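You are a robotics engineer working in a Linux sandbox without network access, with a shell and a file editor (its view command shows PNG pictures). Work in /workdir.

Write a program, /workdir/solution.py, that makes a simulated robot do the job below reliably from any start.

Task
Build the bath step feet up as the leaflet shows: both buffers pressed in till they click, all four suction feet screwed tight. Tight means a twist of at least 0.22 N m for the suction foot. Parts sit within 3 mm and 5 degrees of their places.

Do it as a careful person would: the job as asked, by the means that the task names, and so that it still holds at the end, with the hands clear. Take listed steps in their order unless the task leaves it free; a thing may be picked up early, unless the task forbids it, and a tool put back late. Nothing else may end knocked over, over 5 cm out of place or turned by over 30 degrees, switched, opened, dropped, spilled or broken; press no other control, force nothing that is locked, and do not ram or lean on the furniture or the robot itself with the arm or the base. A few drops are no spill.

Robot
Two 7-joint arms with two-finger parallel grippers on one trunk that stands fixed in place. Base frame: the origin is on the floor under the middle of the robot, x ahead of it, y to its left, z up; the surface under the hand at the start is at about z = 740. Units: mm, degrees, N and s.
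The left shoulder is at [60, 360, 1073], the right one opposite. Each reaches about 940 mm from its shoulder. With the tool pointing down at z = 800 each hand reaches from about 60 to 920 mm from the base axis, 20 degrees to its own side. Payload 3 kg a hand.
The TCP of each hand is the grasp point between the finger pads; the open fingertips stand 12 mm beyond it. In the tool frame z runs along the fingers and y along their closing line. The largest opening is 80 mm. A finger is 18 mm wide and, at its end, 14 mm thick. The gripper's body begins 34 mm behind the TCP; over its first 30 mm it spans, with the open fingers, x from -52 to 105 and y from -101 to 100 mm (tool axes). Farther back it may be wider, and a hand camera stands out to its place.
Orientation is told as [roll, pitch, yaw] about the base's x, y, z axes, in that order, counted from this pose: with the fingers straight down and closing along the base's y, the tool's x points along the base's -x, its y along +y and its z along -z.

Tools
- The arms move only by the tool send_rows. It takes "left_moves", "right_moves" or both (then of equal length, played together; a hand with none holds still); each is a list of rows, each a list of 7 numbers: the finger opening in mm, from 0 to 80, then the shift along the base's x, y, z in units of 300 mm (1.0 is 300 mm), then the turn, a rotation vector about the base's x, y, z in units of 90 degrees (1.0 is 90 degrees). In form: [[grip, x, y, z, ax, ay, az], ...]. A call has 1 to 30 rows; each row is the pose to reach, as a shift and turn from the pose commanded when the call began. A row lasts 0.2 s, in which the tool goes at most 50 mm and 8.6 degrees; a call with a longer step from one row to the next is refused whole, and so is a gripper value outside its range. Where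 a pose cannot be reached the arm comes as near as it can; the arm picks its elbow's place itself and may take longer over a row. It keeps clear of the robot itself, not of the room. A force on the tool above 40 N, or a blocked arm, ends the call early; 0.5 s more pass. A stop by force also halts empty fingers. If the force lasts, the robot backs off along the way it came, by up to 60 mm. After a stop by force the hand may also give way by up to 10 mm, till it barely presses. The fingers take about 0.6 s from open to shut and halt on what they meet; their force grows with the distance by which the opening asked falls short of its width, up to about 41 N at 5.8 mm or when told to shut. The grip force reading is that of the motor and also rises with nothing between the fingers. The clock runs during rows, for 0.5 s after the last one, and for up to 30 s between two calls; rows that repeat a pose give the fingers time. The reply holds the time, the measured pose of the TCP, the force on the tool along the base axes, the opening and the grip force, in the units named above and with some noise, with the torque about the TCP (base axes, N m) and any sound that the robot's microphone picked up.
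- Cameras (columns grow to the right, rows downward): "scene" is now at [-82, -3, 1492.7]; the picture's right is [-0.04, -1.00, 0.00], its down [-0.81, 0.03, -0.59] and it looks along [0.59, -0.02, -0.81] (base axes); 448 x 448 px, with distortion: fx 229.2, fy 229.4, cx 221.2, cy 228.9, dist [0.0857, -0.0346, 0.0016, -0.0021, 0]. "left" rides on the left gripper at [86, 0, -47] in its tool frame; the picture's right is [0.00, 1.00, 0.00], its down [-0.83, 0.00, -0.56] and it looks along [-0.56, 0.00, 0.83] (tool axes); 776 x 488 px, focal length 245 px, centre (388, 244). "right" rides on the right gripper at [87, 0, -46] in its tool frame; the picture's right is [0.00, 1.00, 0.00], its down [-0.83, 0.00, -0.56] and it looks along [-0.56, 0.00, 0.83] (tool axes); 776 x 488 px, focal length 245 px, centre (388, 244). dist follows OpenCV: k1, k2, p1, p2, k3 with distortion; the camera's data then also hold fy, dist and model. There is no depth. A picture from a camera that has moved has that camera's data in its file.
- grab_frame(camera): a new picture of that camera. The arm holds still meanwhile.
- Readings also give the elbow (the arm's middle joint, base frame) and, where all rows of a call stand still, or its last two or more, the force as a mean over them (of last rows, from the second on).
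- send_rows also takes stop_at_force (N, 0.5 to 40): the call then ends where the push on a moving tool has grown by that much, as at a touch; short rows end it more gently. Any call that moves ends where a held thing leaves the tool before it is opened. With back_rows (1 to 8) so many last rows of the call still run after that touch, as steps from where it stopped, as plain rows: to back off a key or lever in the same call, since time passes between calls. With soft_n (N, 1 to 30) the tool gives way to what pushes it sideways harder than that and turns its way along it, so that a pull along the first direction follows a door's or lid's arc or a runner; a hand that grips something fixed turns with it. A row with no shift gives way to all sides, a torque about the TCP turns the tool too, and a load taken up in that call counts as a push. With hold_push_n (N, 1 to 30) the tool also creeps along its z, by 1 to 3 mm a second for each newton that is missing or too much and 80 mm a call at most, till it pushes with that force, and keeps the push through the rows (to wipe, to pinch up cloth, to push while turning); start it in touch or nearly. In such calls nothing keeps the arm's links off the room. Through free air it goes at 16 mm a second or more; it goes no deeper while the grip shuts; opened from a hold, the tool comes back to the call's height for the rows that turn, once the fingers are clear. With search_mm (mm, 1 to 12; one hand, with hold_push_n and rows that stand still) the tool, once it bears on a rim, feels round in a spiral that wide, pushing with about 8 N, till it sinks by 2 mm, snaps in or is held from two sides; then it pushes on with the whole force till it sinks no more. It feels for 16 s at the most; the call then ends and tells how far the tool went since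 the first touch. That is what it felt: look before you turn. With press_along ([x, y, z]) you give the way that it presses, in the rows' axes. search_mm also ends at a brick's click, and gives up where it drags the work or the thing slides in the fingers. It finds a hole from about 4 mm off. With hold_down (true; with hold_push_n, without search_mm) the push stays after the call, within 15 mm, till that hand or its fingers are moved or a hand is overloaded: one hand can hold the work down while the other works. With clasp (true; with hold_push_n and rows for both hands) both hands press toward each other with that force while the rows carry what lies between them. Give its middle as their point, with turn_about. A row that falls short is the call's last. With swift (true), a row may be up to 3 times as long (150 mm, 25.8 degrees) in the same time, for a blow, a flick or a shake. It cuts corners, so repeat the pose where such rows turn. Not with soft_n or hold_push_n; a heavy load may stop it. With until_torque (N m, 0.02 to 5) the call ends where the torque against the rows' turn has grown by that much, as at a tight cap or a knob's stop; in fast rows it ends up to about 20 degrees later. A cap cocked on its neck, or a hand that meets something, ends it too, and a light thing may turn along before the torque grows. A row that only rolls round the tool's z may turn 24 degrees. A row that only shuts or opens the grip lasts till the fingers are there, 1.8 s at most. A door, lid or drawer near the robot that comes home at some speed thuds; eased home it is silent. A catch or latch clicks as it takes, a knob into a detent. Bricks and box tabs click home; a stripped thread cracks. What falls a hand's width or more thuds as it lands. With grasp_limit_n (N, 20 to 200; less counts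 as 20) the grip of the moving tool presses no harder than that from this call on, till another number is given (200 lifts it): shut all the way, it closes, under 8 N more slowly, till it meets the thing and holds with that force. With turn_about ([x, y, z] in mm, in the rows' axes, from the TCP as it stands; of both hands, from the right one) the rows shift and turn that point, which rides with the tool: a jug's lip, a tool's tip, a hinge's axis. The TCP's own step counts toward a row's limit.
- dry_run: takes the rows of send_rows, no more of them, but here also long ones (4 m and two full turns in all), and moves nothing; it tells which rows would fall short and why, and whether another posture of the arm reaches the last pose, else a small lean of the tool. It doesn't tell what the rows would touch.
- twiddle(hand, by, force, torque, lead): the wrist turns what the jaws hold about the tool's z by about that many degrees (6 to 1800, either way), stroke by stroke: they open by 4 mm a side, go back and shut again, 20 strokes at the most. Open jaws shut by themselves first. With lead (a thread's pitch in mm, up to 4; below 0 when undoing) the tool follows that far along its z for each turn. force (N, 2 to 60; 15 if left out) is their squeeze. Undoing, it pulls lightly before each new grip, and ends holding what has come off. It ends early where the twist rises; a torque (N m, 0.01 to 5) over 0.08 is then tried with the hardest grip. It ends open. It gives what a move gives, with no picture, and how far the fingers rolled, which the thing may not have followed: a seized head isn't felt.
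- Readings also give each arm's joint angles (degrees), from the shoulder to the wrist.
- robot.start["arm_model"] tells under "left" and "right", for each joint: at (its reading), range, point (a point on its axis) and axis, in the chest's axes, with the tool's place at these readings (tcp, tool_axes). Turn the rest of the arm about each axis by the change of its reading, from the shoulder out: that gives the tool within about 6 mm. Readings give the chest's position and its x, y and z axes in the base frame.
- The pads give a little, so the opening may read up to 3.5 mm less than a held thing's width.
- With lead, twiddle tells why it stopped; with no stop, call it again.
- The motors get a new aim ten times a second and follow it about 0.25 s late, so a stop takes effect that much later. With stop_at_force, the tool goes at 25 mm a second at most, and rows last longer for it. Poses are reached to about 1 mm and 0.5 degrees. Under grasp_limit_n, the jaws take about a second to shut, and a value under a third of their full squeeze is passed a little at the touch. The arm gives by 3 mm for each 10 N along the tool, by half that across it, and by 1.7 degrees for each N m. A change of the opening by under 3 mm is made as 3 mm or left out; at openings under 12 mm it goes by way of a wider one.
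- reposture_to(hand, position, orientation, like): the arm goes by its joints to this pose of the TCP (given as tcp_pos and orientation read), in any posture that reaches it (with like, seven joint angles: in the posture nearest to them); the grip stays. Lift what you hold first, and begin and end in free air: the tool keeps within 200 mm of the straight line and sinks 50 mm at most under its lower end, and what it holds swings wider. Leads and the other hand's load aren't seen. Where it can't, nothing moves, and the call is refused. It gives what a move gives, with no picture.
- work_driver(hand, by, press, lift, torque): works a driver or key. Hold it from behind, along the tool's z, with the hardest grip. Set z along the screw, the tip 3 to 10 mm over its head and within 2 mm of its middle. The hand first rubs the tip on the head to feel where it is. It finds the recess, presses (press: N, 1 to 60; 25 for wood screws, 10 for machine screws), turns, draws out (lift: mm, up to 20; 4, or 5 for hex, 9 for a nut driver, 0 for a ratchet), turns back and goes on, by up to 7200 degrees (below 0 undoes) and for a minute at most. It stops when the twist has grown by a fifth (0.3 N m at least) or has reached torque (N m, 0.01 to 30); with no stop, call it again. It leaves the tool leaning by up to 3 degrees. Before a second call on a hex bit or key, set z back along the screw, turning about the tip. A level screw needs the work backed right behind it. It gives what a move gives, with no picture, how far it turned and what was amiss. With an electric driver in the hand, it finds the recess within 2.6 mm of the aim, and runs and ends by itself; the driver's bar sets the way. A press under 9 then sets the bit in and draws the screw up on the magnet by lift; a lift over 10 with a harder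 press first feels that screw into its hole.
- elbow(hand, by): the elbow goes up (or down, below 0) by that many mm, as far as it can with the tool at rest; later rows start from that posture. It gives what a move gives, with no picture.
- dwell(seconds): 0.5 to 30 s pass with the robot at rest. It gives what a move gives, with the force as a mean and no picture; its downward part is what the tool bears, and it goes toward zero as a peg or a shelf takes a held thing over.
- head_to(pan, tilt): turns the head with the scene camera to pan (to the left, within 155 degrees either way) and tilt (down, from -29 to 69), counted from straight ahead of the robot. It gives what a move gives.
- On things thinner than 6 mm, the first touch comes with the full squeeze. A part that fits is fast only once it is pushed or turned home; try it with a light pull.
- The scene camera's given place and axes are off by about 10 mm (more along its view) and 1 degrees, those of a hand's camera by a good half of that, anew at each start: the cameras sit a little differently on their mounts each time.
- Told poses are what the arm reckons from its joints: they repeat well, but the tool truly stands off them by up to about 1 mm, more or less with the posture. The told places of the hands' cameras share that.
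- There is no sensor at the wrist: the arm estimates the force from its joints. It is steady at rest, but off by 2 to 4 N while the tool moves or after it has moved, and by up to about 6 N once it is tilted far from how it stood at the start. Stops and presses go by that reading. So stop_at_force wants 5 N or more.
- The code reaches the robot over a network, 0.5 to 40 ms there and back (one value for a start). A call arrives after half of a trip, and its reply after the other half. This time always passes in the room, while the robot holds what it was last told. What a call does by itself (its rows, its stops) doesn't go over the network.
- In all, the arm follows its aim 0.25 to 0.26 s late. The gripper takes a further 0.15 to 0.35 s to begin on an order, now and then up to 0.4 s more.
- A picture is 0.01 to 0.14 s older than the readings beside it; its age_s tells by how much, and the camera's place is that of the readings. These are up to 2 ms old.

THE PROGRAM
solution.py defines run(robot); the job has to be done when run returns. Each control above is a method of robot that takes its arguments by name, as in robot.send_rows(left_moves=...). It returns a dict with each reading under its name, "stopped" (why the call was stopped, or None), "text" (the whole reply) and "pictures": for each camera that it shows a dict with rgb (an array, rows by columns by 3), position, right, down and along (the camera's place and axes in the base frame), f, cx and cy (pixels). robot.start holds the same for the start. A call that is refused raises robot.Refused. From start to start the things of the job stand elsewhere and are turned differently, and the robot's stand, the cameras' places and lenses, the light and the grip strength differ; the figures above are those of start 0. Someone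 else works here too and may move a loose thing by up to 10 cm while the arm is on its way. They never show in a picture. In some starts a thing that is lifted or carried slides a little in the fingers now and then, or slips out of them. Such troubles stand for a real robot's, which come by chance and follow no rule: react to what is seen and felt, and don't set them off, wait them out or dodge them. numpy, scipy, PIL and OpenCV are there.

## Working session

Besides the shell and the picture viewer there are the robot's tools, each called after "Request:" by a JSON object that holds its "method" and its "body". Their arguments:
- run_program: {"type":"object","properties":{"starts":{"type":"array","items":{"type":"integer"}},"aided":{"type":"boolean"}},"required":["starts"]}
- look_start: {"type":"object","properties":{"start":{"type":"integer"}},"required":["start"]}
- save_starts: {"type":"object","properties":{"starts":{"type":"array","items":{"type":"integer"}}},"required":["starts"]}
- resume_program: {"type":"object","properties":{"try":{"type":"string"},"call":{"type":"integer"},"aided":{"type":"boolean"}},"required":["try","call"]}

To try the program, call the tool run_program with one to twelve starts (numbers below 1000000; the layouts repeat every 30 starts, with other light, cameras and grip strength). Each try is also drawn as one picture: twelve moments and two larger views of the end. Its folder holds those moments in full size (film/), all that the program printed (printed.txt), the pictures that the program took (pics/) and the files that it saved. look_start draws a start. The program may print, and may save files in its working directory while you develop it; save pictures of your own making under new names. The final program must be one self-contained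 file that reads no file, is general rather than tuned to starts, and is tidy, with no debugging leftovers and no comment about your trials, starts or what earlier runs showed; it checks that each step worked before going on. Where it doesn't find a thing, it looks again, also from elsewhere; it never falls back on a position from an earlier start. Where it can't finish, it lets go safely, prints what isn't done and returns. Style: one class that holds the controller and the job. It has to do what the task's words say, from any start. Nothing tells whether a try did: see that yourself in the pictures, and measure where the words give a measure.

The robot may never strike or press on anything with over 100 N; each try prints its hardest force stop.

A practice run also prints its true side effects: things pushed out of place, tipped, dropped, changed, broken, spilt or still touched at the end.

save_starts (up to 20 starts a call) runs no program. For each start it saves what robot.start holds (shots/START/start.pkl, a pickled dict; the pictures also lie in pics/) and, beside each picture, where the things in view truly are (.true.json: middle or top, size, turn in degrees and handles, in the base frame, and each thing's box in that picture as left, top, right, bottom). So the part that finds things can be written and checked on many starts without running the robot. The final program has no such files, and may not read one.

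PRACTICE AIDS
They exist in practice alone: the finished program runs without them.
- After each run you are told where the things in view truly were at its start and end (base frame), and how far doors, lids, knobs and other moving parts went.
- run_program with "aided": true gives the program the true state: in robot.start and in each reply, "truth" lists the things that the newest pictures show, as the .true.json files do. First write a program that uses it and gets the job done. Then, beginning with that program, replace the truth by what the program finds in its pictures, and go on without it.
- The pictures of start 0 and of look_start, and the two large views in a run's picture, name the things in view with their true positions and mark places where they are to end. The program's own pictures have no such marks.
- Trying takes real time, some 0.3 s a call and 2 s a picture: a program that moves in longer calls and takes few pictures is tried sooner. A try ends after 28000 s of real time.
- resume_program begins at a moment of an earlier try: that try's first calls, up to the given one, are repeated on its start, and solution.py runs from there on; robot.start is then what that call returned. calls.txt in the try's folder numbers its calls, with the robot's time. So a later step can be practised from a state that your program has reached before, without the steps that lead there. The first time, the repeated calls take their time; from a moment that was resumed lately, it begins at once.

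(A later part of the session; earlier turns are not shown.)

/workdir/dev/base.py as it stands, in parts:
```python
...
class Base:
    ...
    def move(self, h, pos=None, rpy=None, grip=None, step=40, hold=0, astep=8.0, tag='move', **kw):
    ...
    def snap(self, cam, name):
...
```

```bash
cd /workdir; cat > dev/up.py <<'EOF'
import sys, cv2
im=cv2.imread(sys.argv[1]); s=float(sys.argv[3]) if len(sys.argv)>3 else 2
if len(sys.argv)>4 and sys.argv[4]!='-':
    a,b,c,d=map(int,sys.argv[4].split(',')); im=im[b:d,a:c]
if len(sys.argv)>5: im=im[::-1,::-1]
cv2.imwrite(sys.argv[2],cv2.resize(im,None,fx=s,fy=s,interpolation=cv2.INTER_CUBIC))
EOF
python3 dev/up.py runs/003_start1/leaf0.png pics/a.png 2 - r;  python3 dev/up.py runs/003_start1/leaf1.png pics/b.png 2 - r
```

```text
(no output)
```

View /workdir/pics/a.png

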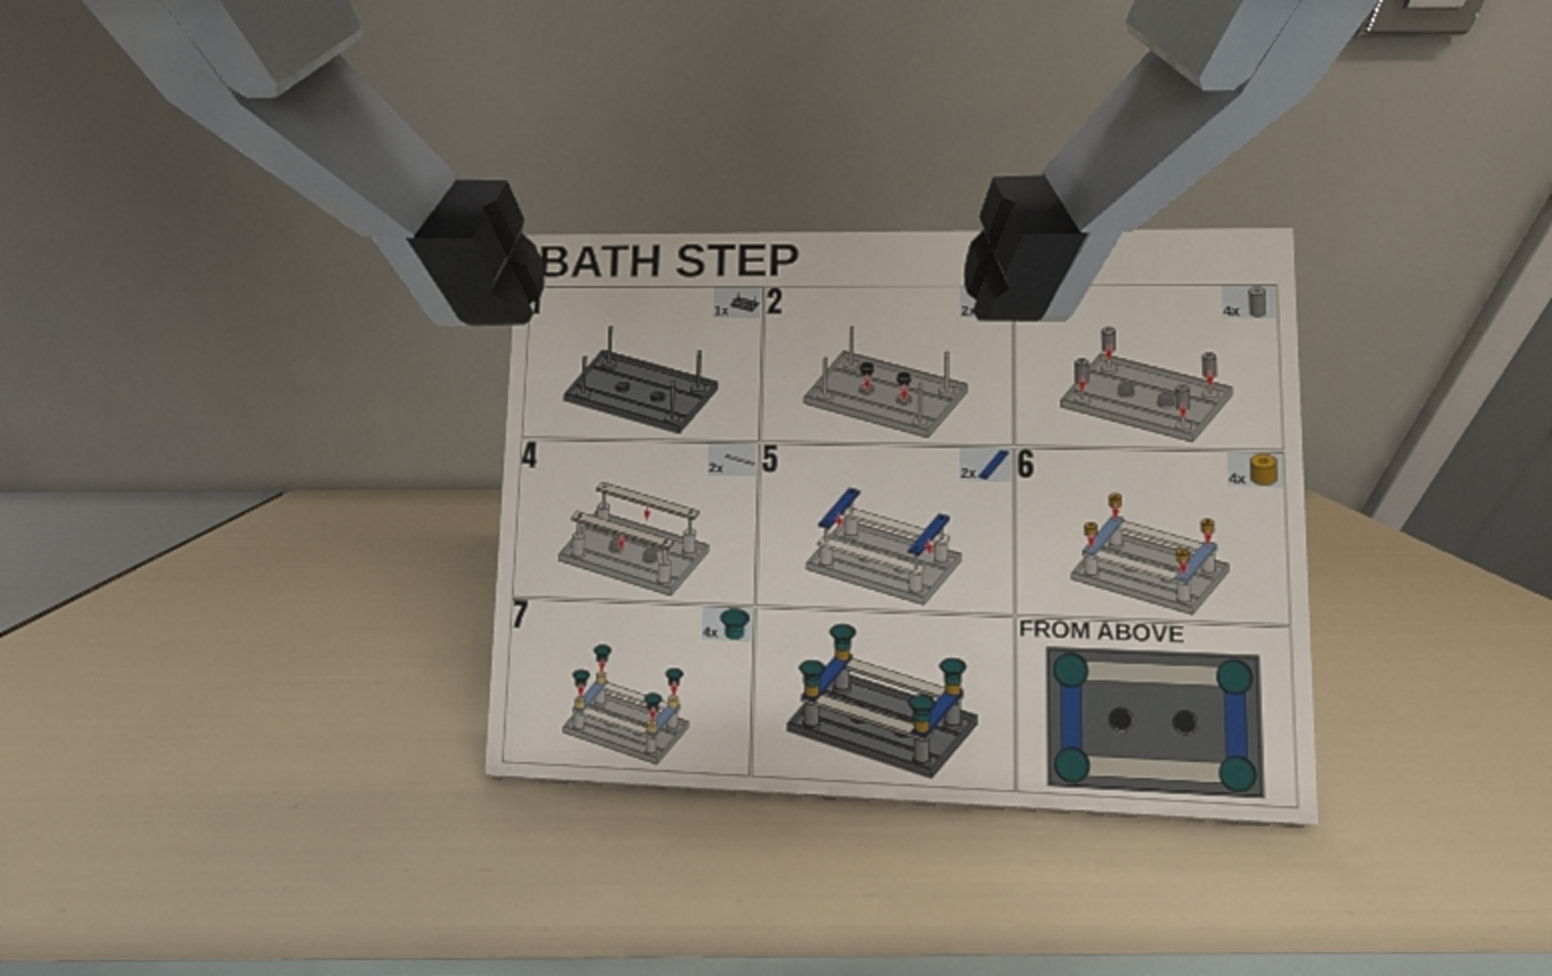

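View /workdir/pics/b.png

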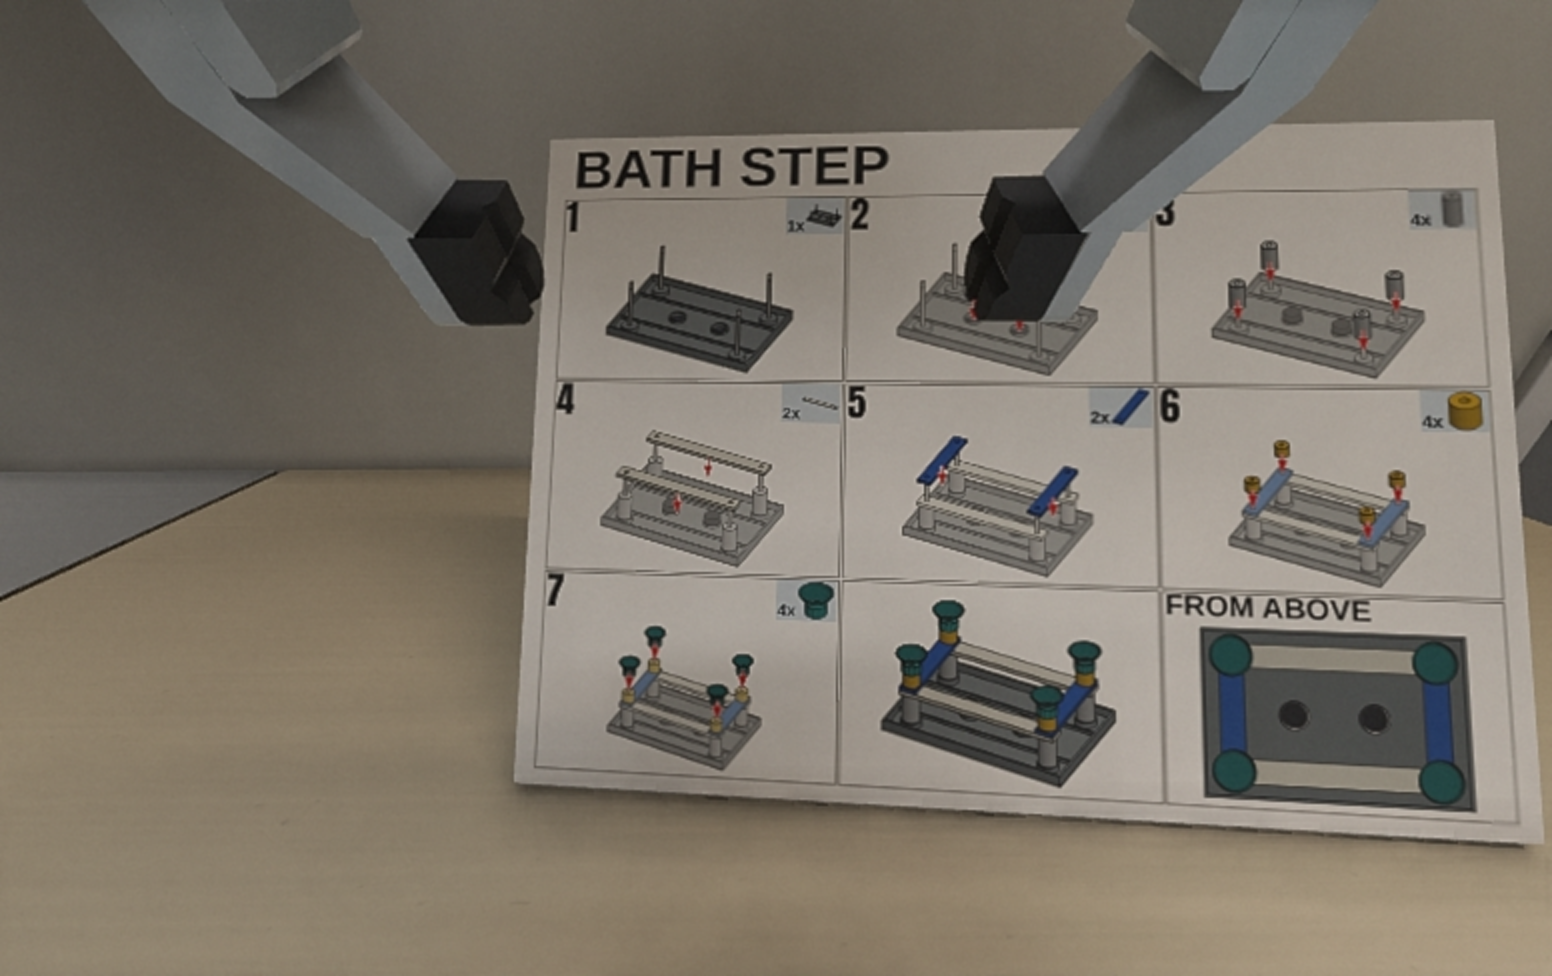

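```bash
cd /workdir; python3 -c "
import cv2,numpy as np
d='runs/003_start1/'
ims=[cv2.imread(d+n+'.png') for n in ['top0','top1','top2','buf0']]
cv2.imwrite('pics/a.png',np.vstack([np.hstack(ims[:2]),np.hstack(ims[2:])]))
ims=[cv2.imread(d+n+'.png') for n in ['foot0','foot1','tube0','tube1']]
cv2.imwrite('pics/b.png',np.vstack([np.hstack(ims[:2]),np.hstack(ims[2:])]))
"
```

```text
(no output)
```

View /workdir/pics/a.png

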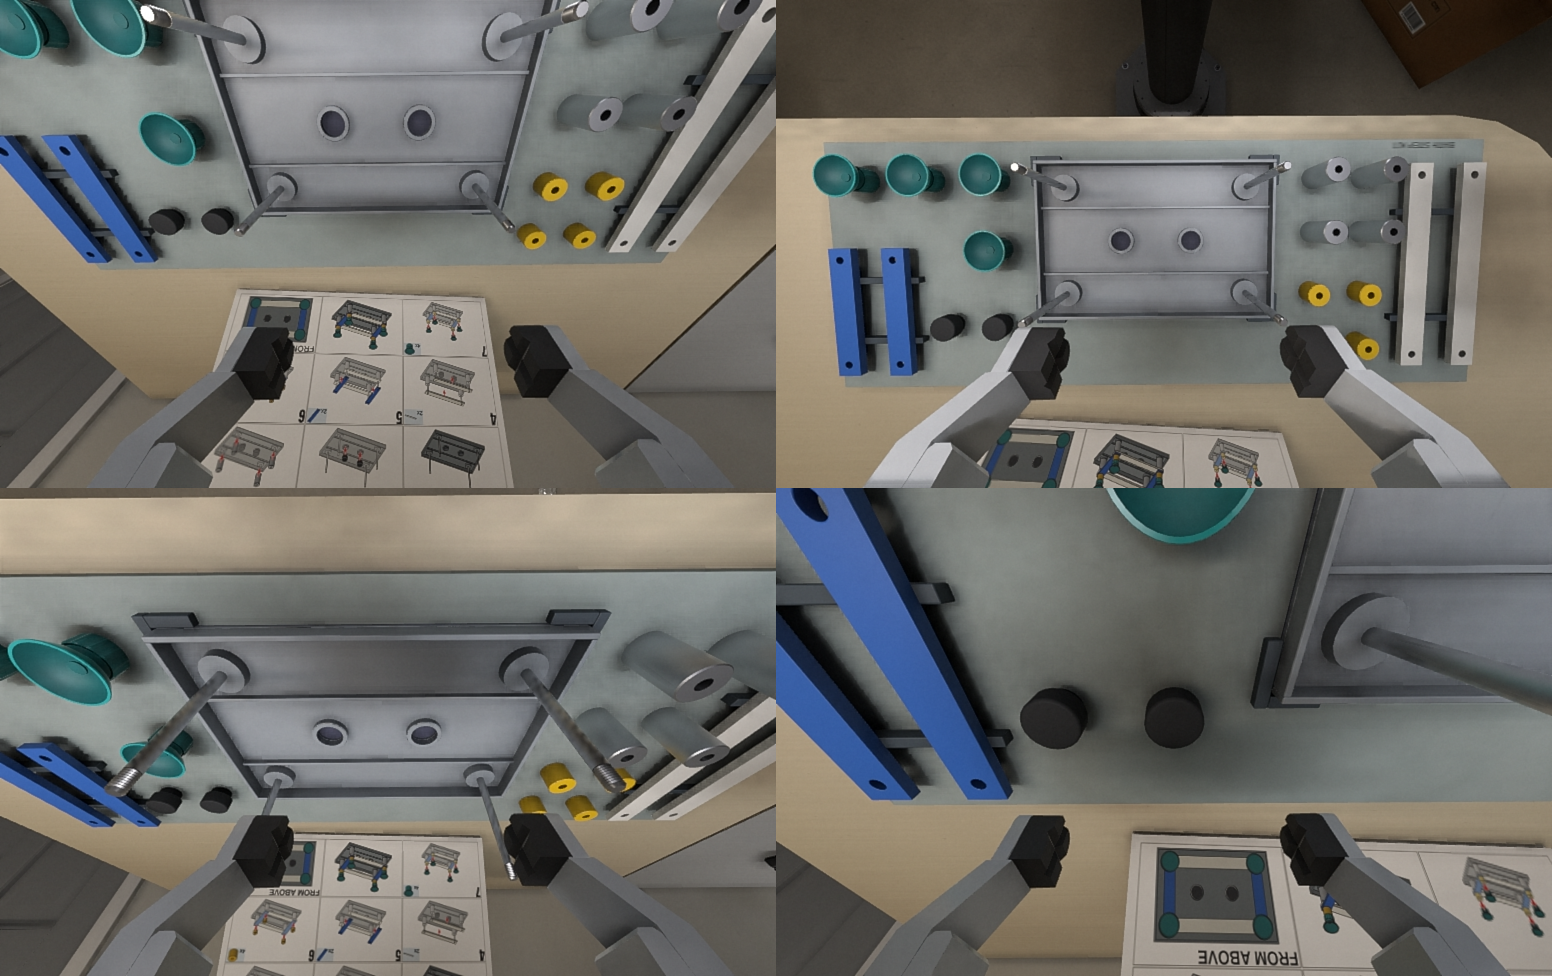

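View /workdir/pics/b.png

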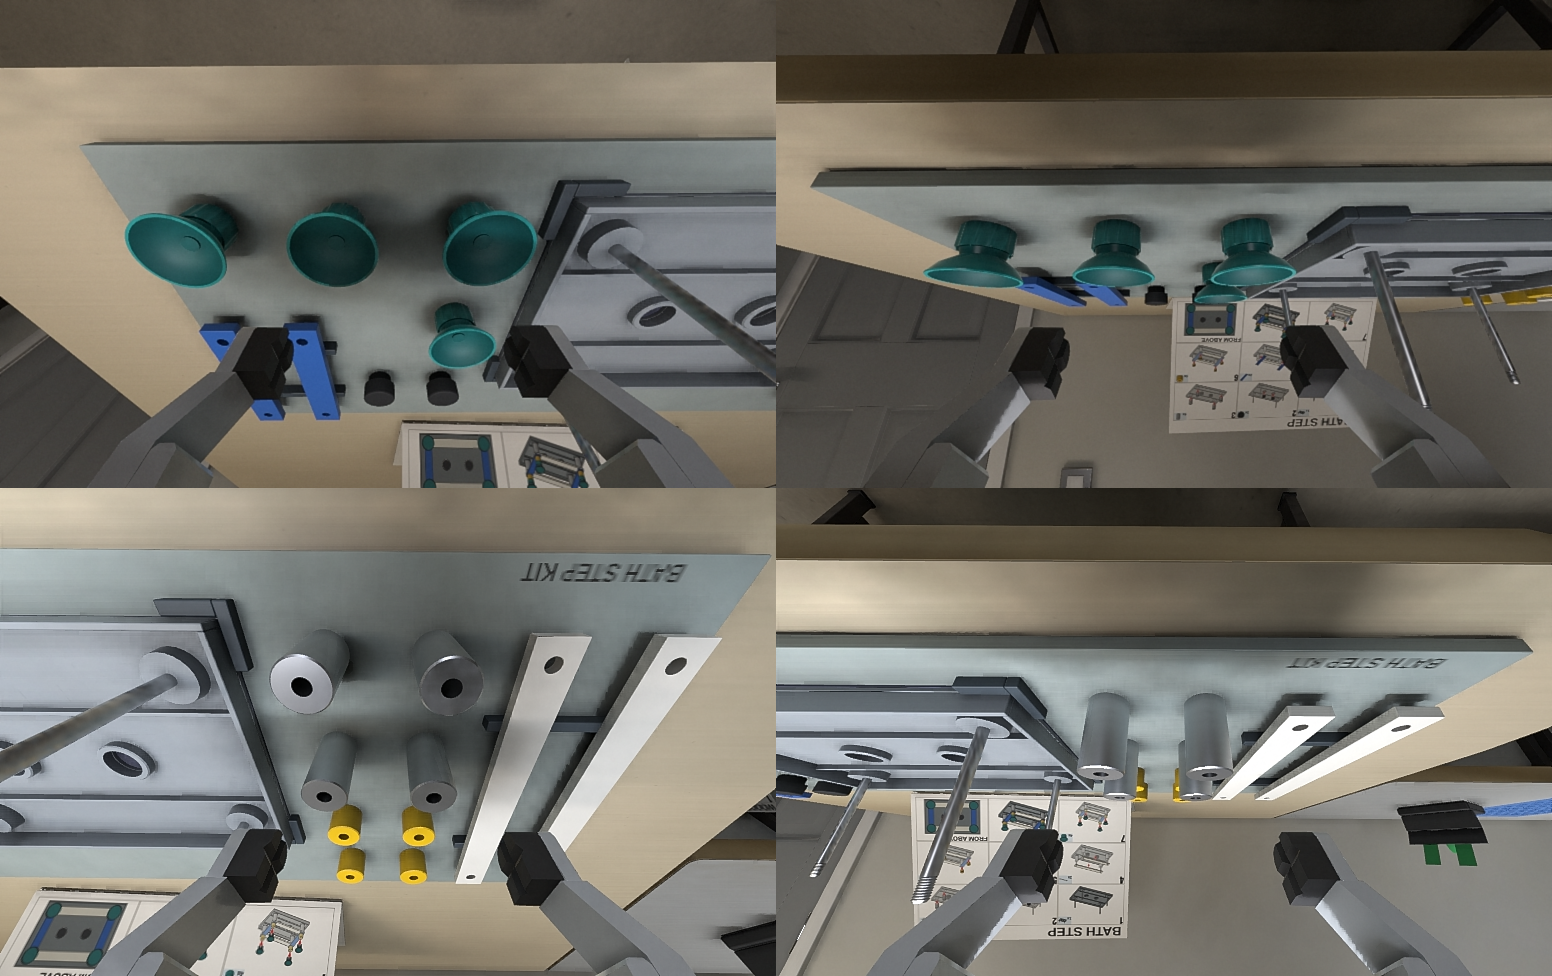

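```bash
cd /workdir; python3 - <<'EOF'
import pickle, numpy as np
from scipy.spatial.transform import Rotation as Rot
DOWN=np.diag([-1.,1,-1])
for s in range(20):
    st=pickle.load(open(f'shots/{s}/start.pkl','rb'))
    out=[]
    for h in ('left','right'):
        p=st['pictures'][h]
        R=Rot.from_euler('xyz',st[h+'_orientation'],degrees=True).as_matrix()@DOWN
        t=R.T@(p['position']-np.array(st[h+'_tcp_pos']))
        out.append(f"{np.round(t,1)} {np.round(R.T@p['along'],3)} f{p['f']} {p['cx']} {p['cy']} {p.get('dist')} {p['rgb'].shape}")
    print(s,*out, st['left_tcp_pos'], st['right_tcp_pos'], st['chest position'], st['left_opening'])
EOF
python3 dev/up.py runs/003_start1/top2.png pics/a.png 4 60,90,420,340;  python3 dev/up.py runs/003_start1/foot1.png pics/b.png 4 300,190,700,420 r
```

```text
0 [ 85.8  -1.  -47.3] [-0.563  0.     0.827] f244.6 388.0 244.0 None (488, 776, 3) [ 87.3  -0.3 -47.4] [-0.562  0.     0.827] f244.6 388.0 244.0 None (488, 776, 3) [617.1, 285.9, 1021.2] [574.4, -254.9, 1011.4] [-0.1, -0.0, 1073.0] 79.9
1 [ 85.1  -0.3 -47.2] [-0.562 -0.001  0.828] f244.6 388.0 244.0 None (488, 776, 3) [ 85.5  -0.1 -48.2] [-0.562 -0.001  0.827] f244.6 388.0 244.0 None (488, 776, 3) [573.3, 296.5, 1042.3] [592.4, -231.8, 1099.7] [-0.1, 0.0, 1073.1] 79.9
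2 [ 84.8  -0.1 -47.2] [-0.562  0.002  0.827] f244.6 388.0 244.0 None (488, 776, 3) [ 85.8  -0.2 -48.6] [-0.562  0.001  0.827] f244.6 388.0 244.0 None (488, 776, 3) [631.2, 242.6, 1063.2] [571.2, -237.1, 1063.3] [0.1, 0.0, 1073.0] 79.9
3 [ 84.3   0.3 -46.3] [-0.562  0.     0.828] f244.6 388.0 244.0 None (488, 776, 3) [ 85.5  -0.1 -48.5] [-0.561  0.001  0.828] f244.6 388.0 244.0 None (488, 776, 3) [524.8, 230.0, 1085.6] [566.4, -279.5, 997.5] [-0.0, -0.0, 1072.8] 80.0
4 [ 85.    0.6 -47.3] [-0.563 -0.     0.827] f244.6 388.0 244.0 None (488, 776, 3) [ 85.4  -0.2 -48.2] [-0.563 -0.001  0.827] f244.6 388.0 244.0 None (488, 776, 3) [588.5, 327.4, 1044.4] [511.9, -173.8, 1006.6] [-0.1, 0.1, 1072.9] 80.0
5 [ 86.5   0.7 -47.4] [-0.563  0.     0.826] f244.6 388.0 244.0 None (488, 776, 3) [ 85.8   0.3 -48.5] [-0.564  0.001  0.826] f244.6 388.0 244.0 None (488, 776, 3) [591.1, 212.7, 998.6] [551.9, -183.6, 1061.9] [-0.0, 0.1, 1072.9] 79.9
6 [ 85.2   0.8 -47.1] [-0.562 -0.001  0.827] f244.6 388.0 244.0 None (488, 776, 3) [ 85.6   0.  -48.3] [-0.562 -0.     0.827] f244.6 388.0 244.0 None (488, 776, 3) [500.8, 215.4, 1034.2] [540.5, -151.6, 1074.7] [-0.1, -0.2, 1073.0] 80.0
7 [ 86.3   1.  -47.2] [-0.561 -0.001  0.828] f244.6 388.0 244.0 None (488, 776, 3) [ 85.9   0.1 -48.6] [-0.56  -0.001  0.828] f244.6 388.0 244.0 None (488, 776, 3) [521.7, 308.1, 993.4] [635.2, -223.3, 1006.4] [-0.0, -0.1, 1073.0] 79.9
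8 [ 86.3  -1.1 -47.5] [-0.562  0.     0.827] f244.6 388.0 244.0 None (488, 776, 3) [ 86.4  -0.2 -48.5] [-0.562  0.     0.827] f244.6 388.0 244.0 None (488, 776, 3) [564.6, 275.5, 1041.2] [580.9, -240.9, 1047.1] [-0.2, -0.2, 1073.0] 80.0
9 [ 86.7   0.4 -47.2] [-0.562  0.001  0.827] f244.6 388.0 244.0 None (488, 776, 3) [ 85.8   0.5 -48.5] [-0.561  0.001  0.828] f244.6 388.0 244.0 None (488, 776, 3) [628.3, 286.6, 1098.4] [542.4, -163.5, 1089.5] [-0.0, -0.0, 1072.9] 80.0
10 [ 86.6  -0.4 -47.1] [-0.562 -0.002  0.827] f244.6 388.0 244.0 None (488, 776, 3) [ 86.1   0.3 -48.7] [-0.563 -0.002  0.827] f244.6 388.0 244.0 None (488, 776, 3) [616.1, 254.8, 1096.9] [632.3, -232.4, 992.0] [-0.0, -0.2, 1072.9] 80.0
11 [ 85.3   0.4 -47.1] [-0.562 -0.     0.827] f244.6 388.0 244.0 None (488, 776, 3) [ 85.4   0.  -48.4] [-0.561 -0.002  0.828] f244.6 388.0 244.0 None (488, 776, 3) [549.0, 246.0, 1051.4] [599.9, -275.7, 1080.9] [0.0, 0.1, 1073.2] 80.0
12 [ 84.7  -0.2 -46.8] [-0.562 -0.001  0.827] f244.6 388.0 244.0 None (488, 776, 3) [ 85.6  -0.3 -48.6] [-0.561 -0.002  0.828] f244.6 388.0 244.0 None (488, 776, 3) [610.3, 233.5, 1054.9] [631.5, -212.0, 1099.6] [0.1, -0.0, 1073.0] 79.9
13 [ 86.5   0.9 -47.1] [-0.563 -0.     0.826] f244.6 388.0 244.0 None (488, 776, 3) [ 85.5   0.4 -48.8] [-0.562 -0.001  0.827] f244.6 388.0 244.0 None (488, 776, 3) [600.5, 314.8, 994.3] [581.0, -177.8, 1028.9] [-0.1, -0.2, 1072.9] 80.0
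14 [ 86.    0.7 -47. ] [-0.562  0.     0.827] f244.6 388.0 244.0 None (488, 776, 3) [ 85.5   0.1 -48.5] [-0.562  0.     0.827] f244.6 388.0 244.0 None (488, 776, 3) [632.7, 239.1, 1080.8] [534.1, -258.6, 1086.8] [0.1, -0.1, 1073.0] 79.9
15 [ 85.3  -0.5 -47.2] [-0.561 -0.     0.827] f244.6 388.0 244.0 None (488, 776, 3) [ 86.1  -0.7 -48.6] [-0.563  0.     0.827] f244.6 388.0 244.0 None (488, 776, 3) [590.3, 246.0, 1004.4] [551.1, -198.1, 1096.4] [-0.1, 0.1, 1073.1] 80.1
16 [ 85.9  -0.5 -47.4] [-0.563  0.     0.827] f244.6 388.0 244.0 None (488, 776, 3) [ 86.   -0.3 -48.4] [-0.563  0.001  0.827] f244.6 388.0 244.0 None (488, 776, 3) [593.1, 275.0, 1050.5] [543.6, -263.8, 1025.3] [-0.2, -0.1, 1072.9] 80.1
17 [ 86.4  -0.4 -46.9] [-0.562 -0.002  0.827] f244.6 388.0 244.0 None (488, 776, 3) [ 86.4   0.1 -48.7] [-0.562 -0.     0.827] f244.6 388.0 244.0 None (488, 776, 3) [528.6, 299.4, 1019.7] [611.3, -263.7, 1096.5] [-0.1, -0.0, 1073.1] 80.1
18 [ 86.3   0.7 -47.3] [-0.563 -0.002  0.826] f244.6 388.0 244.0 None (488, 776, 3) [ 85.5  -0.1 -48.4] [-0.563 -0.001  0.826] f244.6 388.0 244.0 None (488, 776, 3) [617.5, 269.1, 1051.7] [526.2, -234.0, 1085.9] [0.1, -0.1, 1073.0] 80.0
19 [ 86.2  -0.2 -47.4] [-0.563  0.001  0.826] f244.6 388.0 244.0 None (488, 776, 3) [ 86.    0.1 -48.7] [-0.562  0.001  0.827] f244.6 388.0 244.0 None (488, 776, 3) [566.5, 226.6, 1002.1] [505.8, -198.0, 1047.7] [-0.1, -0.0, 1073.0] 80.0
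```

View /workdir/pics/a.png

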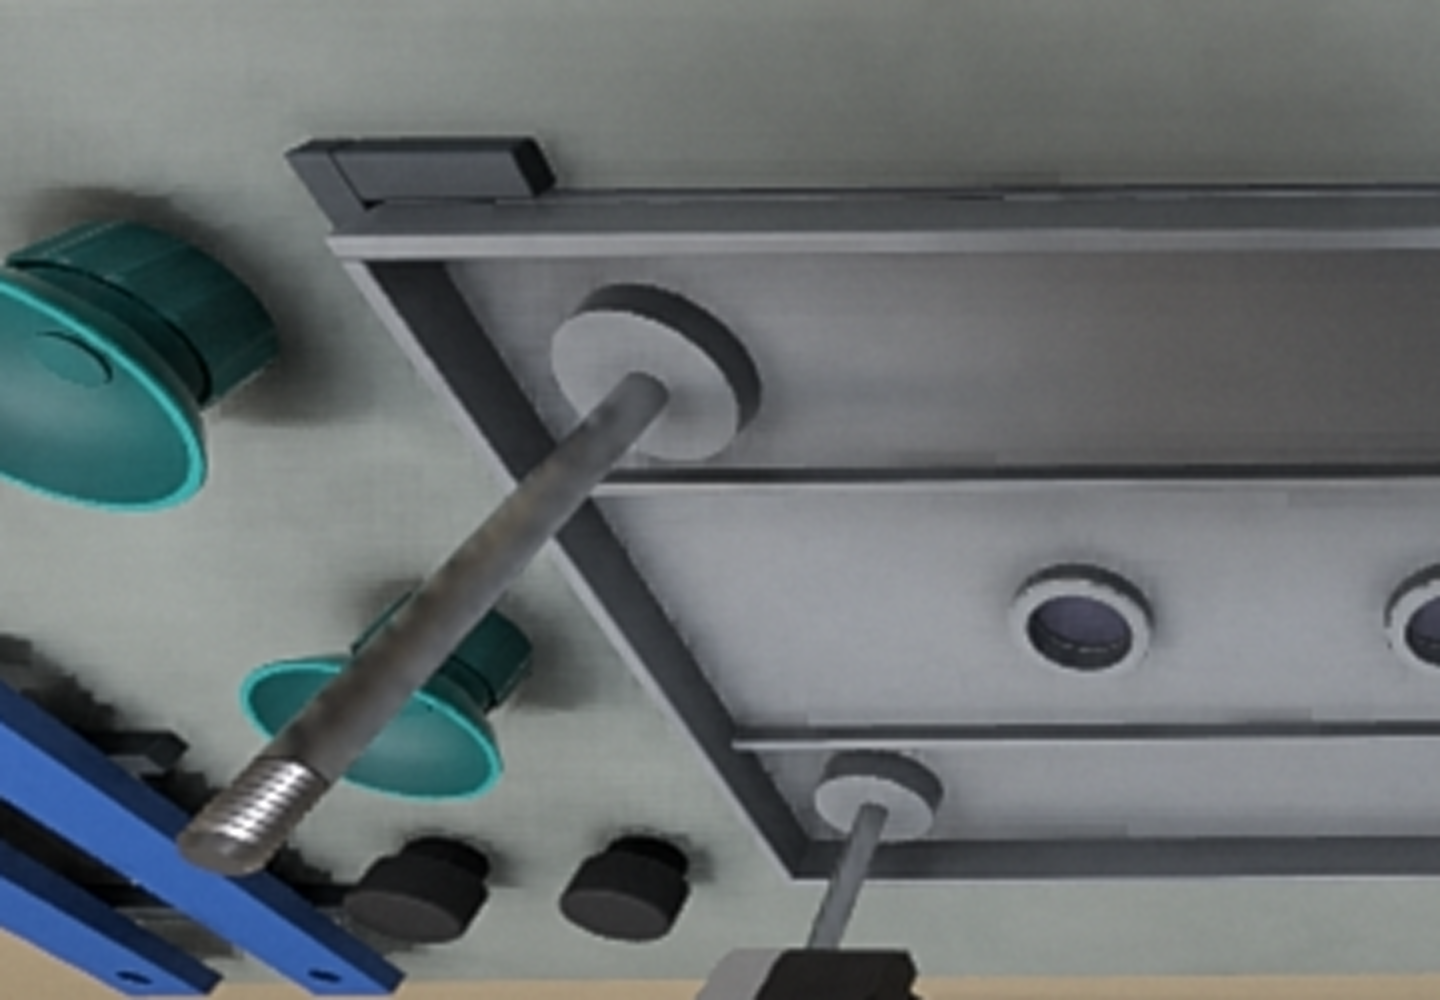

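View /workdir/pics/b.png

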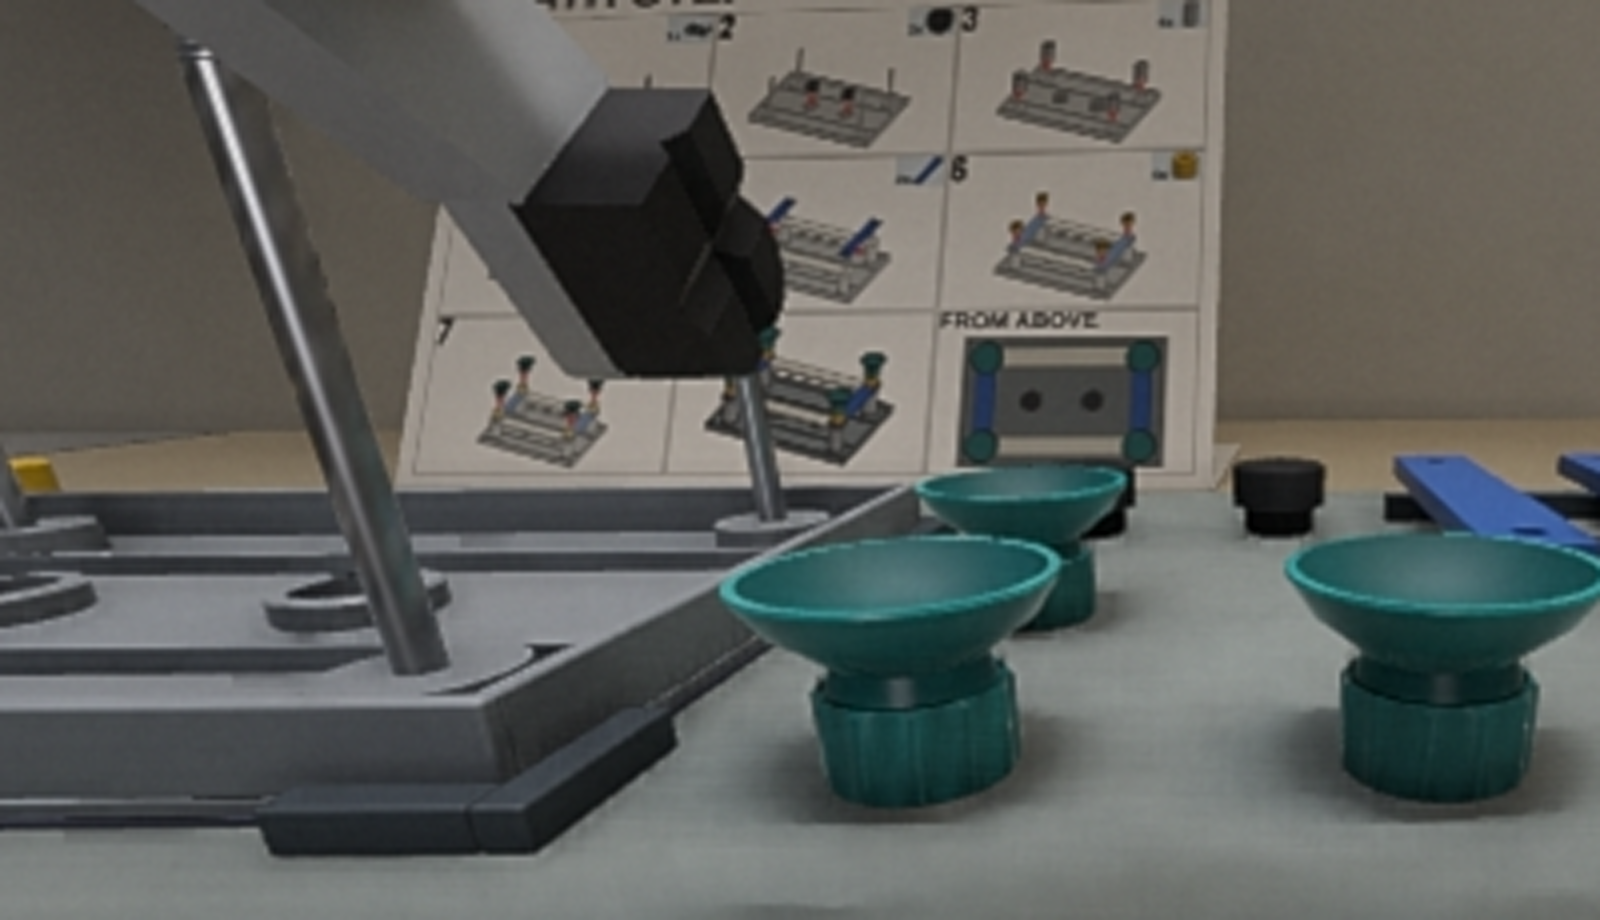

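```bash
cd /workdir; cat > dev/geo.py <<'EOF'
import pickle, numpy as np, cv2
from scipy.spatial.transform import Rotation as Rot
from scipy.optimize import least_squares
from scipy import ndimage as ndi
DOWN=np.diag([-1.,1,-1])
class Cam:
    def __init__(s,p,corr=None):
        s.p=p; s.rgb=p['rgb']
        R=np.array([p['right'],p['down'],p['along']],float).T
        u,_,vt=np.linalg.svd(R); s.R0=u@vt; s.t0=np.array(p['position'],float)
        s.set(corr)
    def set(s,c=None):
        c=np.zeros(10) if c is None else np.r_[c,np.zeros(10-len(c))]
        s.t=s.t0+s.R0@c[:3]; s.R=s.R0@Rot.from_rotvec(c[3:6],degrees=True).as_matrix()
        s.f=s.p['f']*(1+c[6]/100); s.cx=s.p['cx']+c[7]; s.cy=s.p['cy']+c[8]; s.k=c[9]/100
        return s
    def proj(s,P):
        q=(np.asarray(P,float)-s.t)@s.R
        x=q[...,0]/q[...,2]; y=q[...,1]/q[...,2]; d=1+s.k*(x*x+y*y)
        return np.stack([s.cx+s.f*x*d,s.cy+s.f*y*d],-1)
    def ray(s,uv):
        uv=np.asarray(uv,float)
        return np.stack([(uv[...,0]-s.cx)/s.f,(uv[...,1]-s.cy)/s.f,np.ones(uv.shape[:-1])],-1)@s.R.T
    def onz(s,uv,z):
        d=s.ray(uv); return s.t+d*((z-s.t[2])/d[...,2:3])
    def ortho(s,z,x0,x1,y0,y1,res=4):
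        xs=np.arange(x1,x0,-1/res); ys=np.arange(y1,y0,-1/res)
        X,Y=np.meshgrid(xs,ys,indexing='ij')
        uv=s.proj(np.stack([X,Y,np.full_like(X,z)],-1)).astype(np.float32)
        return cv2.remap(s.rgb,uv[...,0],uv[...,1],cv2.INTER_CUBIC)
def load(path): return pickle.load(open(path,'rb'))
def tri(cams,uvs):
    A=np.zeros((3,3));b=np.zeros(3)
    for c,uv in zip(cams,uvs):
        d=c.ray(uv); d/=np.linalg.norm(d); M=np.eye(3)-np.outer(d,d); A+=M; b+=M@c.t
    return np.linalg.solve(A,b)
EOF
cd dev; python3 - <<'EOF'
from geo import *
d='../runs/003_start1/'
for n in ['leaf0','leaf1','top0','top1','top2','buf0','foot0','foot1','tube0','tube1']:
    p=load(d+n+'.pkl'); h='left' if 'tube' in n else 'right'; r=p['reading']
    R=Rot.from_euler('xyz',r[h+'_orientation'],degrees=True).as_matrix()@DOWN
    print(n,np.round(R.T@(p['position']-np.array(r[h+'_tcp_pos'])),2),np.round(R.T@p['along'],4),np.round(R.T@p['right'],4),p['position'],p['age_s'])
c={n:Cam(load(d+n+'.pkl')) for n in ['top0','top1','top2','buf0','foot0','foot1','tube0','tube1']}
print('socket R',tri([c['top0'],c['top1'],c['top2']],[(333,123),(1121-776,240),(330,733-488)]))
print('socket L',tri([c['top0'],c['top1'],c['top2']],[(419,123),(1191-776,240),(425,733-488)]))
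print('tip near R',tri([c['top0'],c['top1'],c['top2']],[(147,13),(1014-776,167),(116,790-488)]))
print('base near R',tri([c['top0'],c['top1'],c['top2']],[(238,39),(1063-776,187),(221,674-488)]))
print('base near L',tri([c['top0'],c['top1'],c['top2']],[(507,35),(1248-776,186),(526,671-488)]))
print('base far R',tri([c['top0'],c['top1'],c['top2']],[(280,189),(1065-776,294),(279,779-488)]))
print('base far L',tri([c['top0'],c['top1'],c['top2']],[(475,187),(1246-776,294),(481,777-488)]))
print('buf',tri([c['top0'],c['top1'],c['buf0']],[(216,222),(995-776,329),(1174-776,722-488)]))
print('buf',tri([c['top0'],c['top1'],c['buf0']],[(165,222),(943-776,329),(1051-776,722-488)]))
print('spacer',tri([c['top0'],c['top1']],[(552,187),(1319-776,295)]))
EOF
```

```text
leaf0 [ 8.492e+01 -3.000e-02 -4.811e+01] [-0.562  -0.0016  0.8272] [-5.0e-04  1.0e+00  1.6e-03] [662.  -20.1 998.9] 0.039
leaf1 [ 85.37  -0.2  -48.13] [-5.611e-01 -8.000e-04  8.277e-01] [7.0e-04 1.0e+00 1.3e-03] [692.4  19.7 958.8] 0.046
top0 [ 8.553e+01  2.000e-02 -4.840e+01] [-0.5619 -0.0017  0.8272] [-9.0e-04  1.0e+00  1.6e-03] [ 514.4  -30.1 1048.3] 0.023
top1 [ 86.18  -0.26 -48.08] [-0.5625 -0.0014  0.8267] [-9.0e-04  1.0e+00  1.1e-03] [ 539.9  -31.2 1085.2] 0.031
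top2 [ 85.35   0.   -48.32] [-0.5624 -0.0015  0.8268] [-3.0e-04  1.0e+00  1.6e-03] [387.8 -30.3 932.8] 0.03
buf0 [ 8.58e+01 -8.00e-02 -4.83e+01] [-0.5623 -0.0021  0.8269] [-4.0e-04  1.0e+00  2.2e-03] [ 594.3 -250.8  888.4] 0.047
foot0 [ 85.72  -0.18 -48.35] [-0.5618 -0.0019  0.8273] [-9.0e-04  1.0e+00  1.6e-03] [ 394.3 -300.5  898. ] 0.024
foot1 [ 85.23  -0.23 -48.03] [-0.5624 -0.0009  0.8268] [2.0e-04 1.0e+00 1.2e-03] [ 323.  -300.5  820.9] 0.032
tube0 [ 85.1  -0.2 -47.3] [-0.5616 -0.001   0.8274] [1.0e-04 1.0e+00 1.3e-03] [434.7 199.6 907. ] 0.052
tube1 [ 8.548e+01  7.000e-02 -4.673e+01] [-0.5622 -0.0019  0.827 ] [-3.e-04  1.e+00  2.e-03] [332.5 199.7 848. ] 0.025
socket R [556.25931685 -87.76080414 761.52653957]
socket L [556.27711698   4.69820092 761.45620789]
tip near R [ 487.54021133 -159.39025245  869.71983962]
base near R [ 487.97124791 -161.29352187  765.73566192]
base near L [485.88664698  76.6982439  764.53265474]
base far R [ 628.06707636 -160.5535056   765.81925922]
base far L [628.06810402  78.52949015 762.40003045]
buf [ 666.83840512 -246.74210303  777.67237861]
buf [ 669.71523196 -316.99820379  772.32993324]
spacer [646.43957959 209.69166585 709.98292286]
```

```bash
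cd /workdir; cat dev/base.py > solution.py; cat >> solution.py <<'EOF'

def run(robot):
    b = Base(robot)
    b.move('left', [560, 450, 1020], [0,0,0])
    k=0
    for pos,rpy in [([590,-300,950],[0,30,0]),([600,-250,900],[0,15,0]),([590,-160,950],[0,30,0]),([590,-45,950],[0,30,0]),([560,-45,930],[0,0,0]),
                    ([560,-45,950],[0,30,-60]),([560,-45,950],[0,30,60]),([560,-45,930],[0,0,90]),([560,-45,930],[0,0,0]),([560,-45,930],[0,0,-90]),
                    ([560,-45,930],[0,0,0]),([558,-88,830],[0,0,0]),([520,-88,830],[0,0,0]),([558,-88,930],[0,0,0]),([488,-160,900],[0,0,0]),([628,-160,900],[0,0,0]),([628,75,900],[0,0,0]),([488,75,900],[0,0,0]),
                    ([600,150,930],[0,20,0]), ([650,-280,930],[0,0,0]),([650,-280,830],[0,0,0]),([600,-280,830],[0,-25,0])]:
        b.move('right', pos, rpy, hold=2)
        b.snap('right', 'r%02d'%k); k+=1
    b.move('right', [560,-350,1000],[0,0,0])
    for g in (60,40,28,10,0):
        b.move('right', grip=g, hold=4)
        b.snap('right', 'g%02d'%g)
    k=0
    b.move('left', [590,300,1000],[0,30,0])
    for pos,rpy in [([590,300,950],[0,30,0]),([600,200,900],[0,15,0]),([590,100,950],[0,30,0]),([590,-45,950],[0,30,0]),([560,-45,930],[0,0,0]),
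                    ([560,45,950],[0,30,-60]),([560,45,950],[0,30,60]),([560,-45,930],[0,0,90]),([560,-45,930],[0,0,0]),([560,-45,930],[0,0,-90]),([560,200,930],[0,0,0])]:
        if k==3: b.move('right', [560,-500,1000],[0,0,0])
        b.move('left', pos, rpy, hold=2)
        b.snap('left', 'l%02d'%k); k+=1
EOF
```

```text
(no output)
```

Request:
{"method": "run_program", "body": {"starts": [0], "aided": true}}

```text
start 0: the program ran to its end; ended at 94 s after 80 calls; force stops 0; side effects: none; picture: runs/004_start0/film.png
truly, at the start (base frame, mm): leg tube middle [480.0, 160.0, 777.0], turned -90.0 degrees; spacer middle [630.0, 160.0, 764.0], turned -90.0 degrees; leg tube middle [480.0, 225.0, 777.0], turned -90.0 degrees; spacer middle [630.0, 225.0, 764.0], turned -90.0 degrees; leg tube middle [550.0, 160.0, 777.0], turned -90.0 degrees; spacer middle [700.0, 160.0, 764.0], turned -90.0 degrees; leg tube middle [550.0, 225.0, 777.0], turned -90.0 degrees; spacer middle [700.0, 225.0, 764.0], turned -90.0 degrees; long brace middle [595.0, 353.0, 766.0], turned 0.0 degrees; cross brace middle [650.0, -377.0, 766.0], turned 0.0 degrees; long brace middle [595.0, 287.0, 766.0], turned 0.0 degrees; cross brace middle [650.0, -443.0, 766.0], turned 0.0 degrees; suction foot middle [480.0, -250.0, 769.0], turned -90.0 degrees; suction foot middle [480.0, -335.0, 769.0], turned -90.0 degrees; suction foot middle [570.0, -250.0, 769.0], turned -90.0 degrees; suction foot middle [480.0, -420.0, 769.0], turned -90.0 degrees
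truly, at the end (base frame, mm): leg tube middle [480.0, 160.0, 777.0], turned -90.0 degrees; spacer middle [630.0, 160.0, 764.0], turned -90.0 degrees; leg tube middle [480.0, 225.0, 777.0], turned -90.0 degrees; spacer middle [630.0, 225.0, 764.0], turned -90.0 degrees; leg tube middle [550.0, 160.0, 777.0], turned -90.0 degrees; spacer middle [700.0, 160.0, 764.0], turned -90.0 degrees; leg tube middle [550.0, 225.0, 777.0], turned -90.0 degrees; spacer middle [700.0, 225.0, 764.0], turned -90.0 degrees; long brace middle [595.0, 353.0, 766.0], turned 0.0 degrees; cross brace middle [650.0, -377.0, 766.0], turned 0.0 degrees; long brace middle [595.0, 287.0, 766.0], turned 0.0 degrees; cross brace middle [650.0, -443.0, 766.0], turned 0.0 degrees; suction foot middle [480.0, -250.0, 769.0], turned -90.0 degrees; suction foot middle [480.0, -335.0, 769.0], turned -90.0 degrees; suction foot middle [570.0, -250.0, 769.0], turned -90.0 degrees; suction foot middle [480.0, -420.0, 769.0], turned -90.0 degrees
4.3 [591.1, 298.1, 999.9] [0.2, 29.8, 0.0] F [-0.4, 1.7, 2.2] T [-0.12, -0.02, 0.16] open 79.9 0.0 stop None
    ["left joints allow a turn about the tool's z of: [220.0, -120.0]"]
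move left t 66.4 [590.4, 299.1, 950.1] [0.1, 29.9, 0.1] F [0.2, 0.9, 1.1] T [-0.1, -0.06, 0.04] open 79.9 0.1 stop None
    ["left joints allow a turn about the tool's z of: [250.0, -120.0]"]
move left t 68.0 [600.1, 199.3, 900.4] [0.1, 14.9, 0.1] F [-2.2, 1.1, 0.8] T [0.04, -0.24, -0.07] open 79.9 0.1 stop None
    ["left joints allow a turn about the tool's z of: [260.0, -110.0]"]
move left t 69.6 [590.0, 99.6, 950.4] [-0.1, 30.0, 0.1] F [-0.2, 1.2, 0.7] T [-0.1, 0.01, 0.09] open 79.9 0.0 stop None
    ["left joints allow a turn about the tool's z of: [270.0, -100.0]"]
move right t 71.0 [559.6, -500.1, 999.9] [0.0, 0.0, 0.1] F [0.0, 0.0, 0.0] T [0.0, -0.03, -0.05] open 0.0 32.2 stop None
    ["right joints allow a turn about the tool's z of: [130.0, -190.0]"]
move left t 72.8 [589.6, -45.4, 950.3] [-0.1, 30.0, 0.1] F [-2.4, 1.0, 1.6] T [-0.04, -0.28, 0.08] open 79.9 0.0 stop None
    ["left joints allow a turn about the tool's z of: [260.0, -90.0]"]
move left t 74.6 [559.6, -45.7, 930.3] [0.1, 0.2, -0.1] F [0.5, -1.2, 0.9] T [0.18, 0.06, 0.08] open 79.9 0.1 stop None
    ["left joints allow a turn about the tool's z of: [280.0, -110.0]"]
move left t 77.5 [560.4, 45.1, 950.2] [-0.3, 29.9, -60.2] F [-0.8, -1.5, 2.0] T [0.09, -0.2, -0.04] open 79.9 0.0 stop None
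    ["left joints allow a turn about the tool's z of: [210.0, -140.0]"]
move left t 81.7 [560.2, 44.7, 949.7] [0.0, 30.0, 60.0] F [-2.2, -0.7, 1.0] T [0.2, -0.29, 0.15] open 79.9 0.1 stop None
    ["left joints allow a turn about the tool's z of: [330.0, -60.0]"]
move left t 84.0 [559.6, -45.3, 929.7] [0.0, 0.3, 90.1] F [0.5, 1.2, 0.3] T [-0.1, 0.05, 0.01] open 79.9 0.0 stop None
    ["left joints allow a turn about the tool's z of: [360.0, -20.0]"]
move left t 87.4 [559.9, -45.7, 930.2] [0.0, 0.0, 0.1] F [0.3, 0.3, 0.1] T [-0.01, 0.14, -0.05] open 79.9 0.0 stop None
    ["left joints allow a turn about the tool's z of: [280.0, -110.0]"]
move left t 90.8 [560.2, -45.4, 929.9] [-0.1, -0.1, -90.0] F [-0.7, 0.0, -0.5] T [0.0, -0.09, 0.0] open 79.9 0.0 stop None
    ["left joints allow a turn about the tool's z of: [190.0, -200.0]"]
move left t 94.3 [559.7, 199.8, 930.2] [-0.1, -0.1, 0.1] F [-0.4, 0.8, 0.2] T [-0.09, -0.14, -0.01] open 79.9 0.0 stop None
    ["left joints allow a turn about the tool's z of: [220.0, -140.0]"]
```

```bash
cd /workdir; cat > dev/mont.py <<'EOF'
import sys, cv2, numpy as np, os
out=sys.argv[1]; cols=int(sys.argv[2]); s=float(sys.argv[3]); fs=sys.argv[4:]
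ims=[]
for f in fs:
    im=cv2.imread(f); im=cv2.resize(im,None,fx=s,fy=s,interpolation=cv2.INTER_AREA if s<1 else cv2.INTER_CUBIC)
    cv2.putText(im,os.path.basename(f)[:-4],(3,14),0,0.5,(0,255,255),1); ims.append(im)
H=max(i.shape[0] for i in ims); W=max(i.shape[1] for i in ims)
ims=[cv2.copyMakeBorder(i,0,H-i.shape[0],0,W-i.shape[1],0) for i in ims]
while len(ims)%cols: ims.append(np.zeros_like(ims[0]))
cv2.imwrite(out,np.vstack([np.hstack(ims[i:i+cols]) for i in range(0,len(ims),cols)]))
EOF
d=runs/004_start0; python3 dev/mont.py pics/a.png 3 0.8 $d/r0[0-7].png $d/r09.png $d/r1[124].png;  python3 dev/mont.py pics/b.png 3 0.8 $d/r1[589].png $d/r2*.png $d/g[046]0.png $d/g28.png $d/l0[01].png
```

```text
(no output)
```

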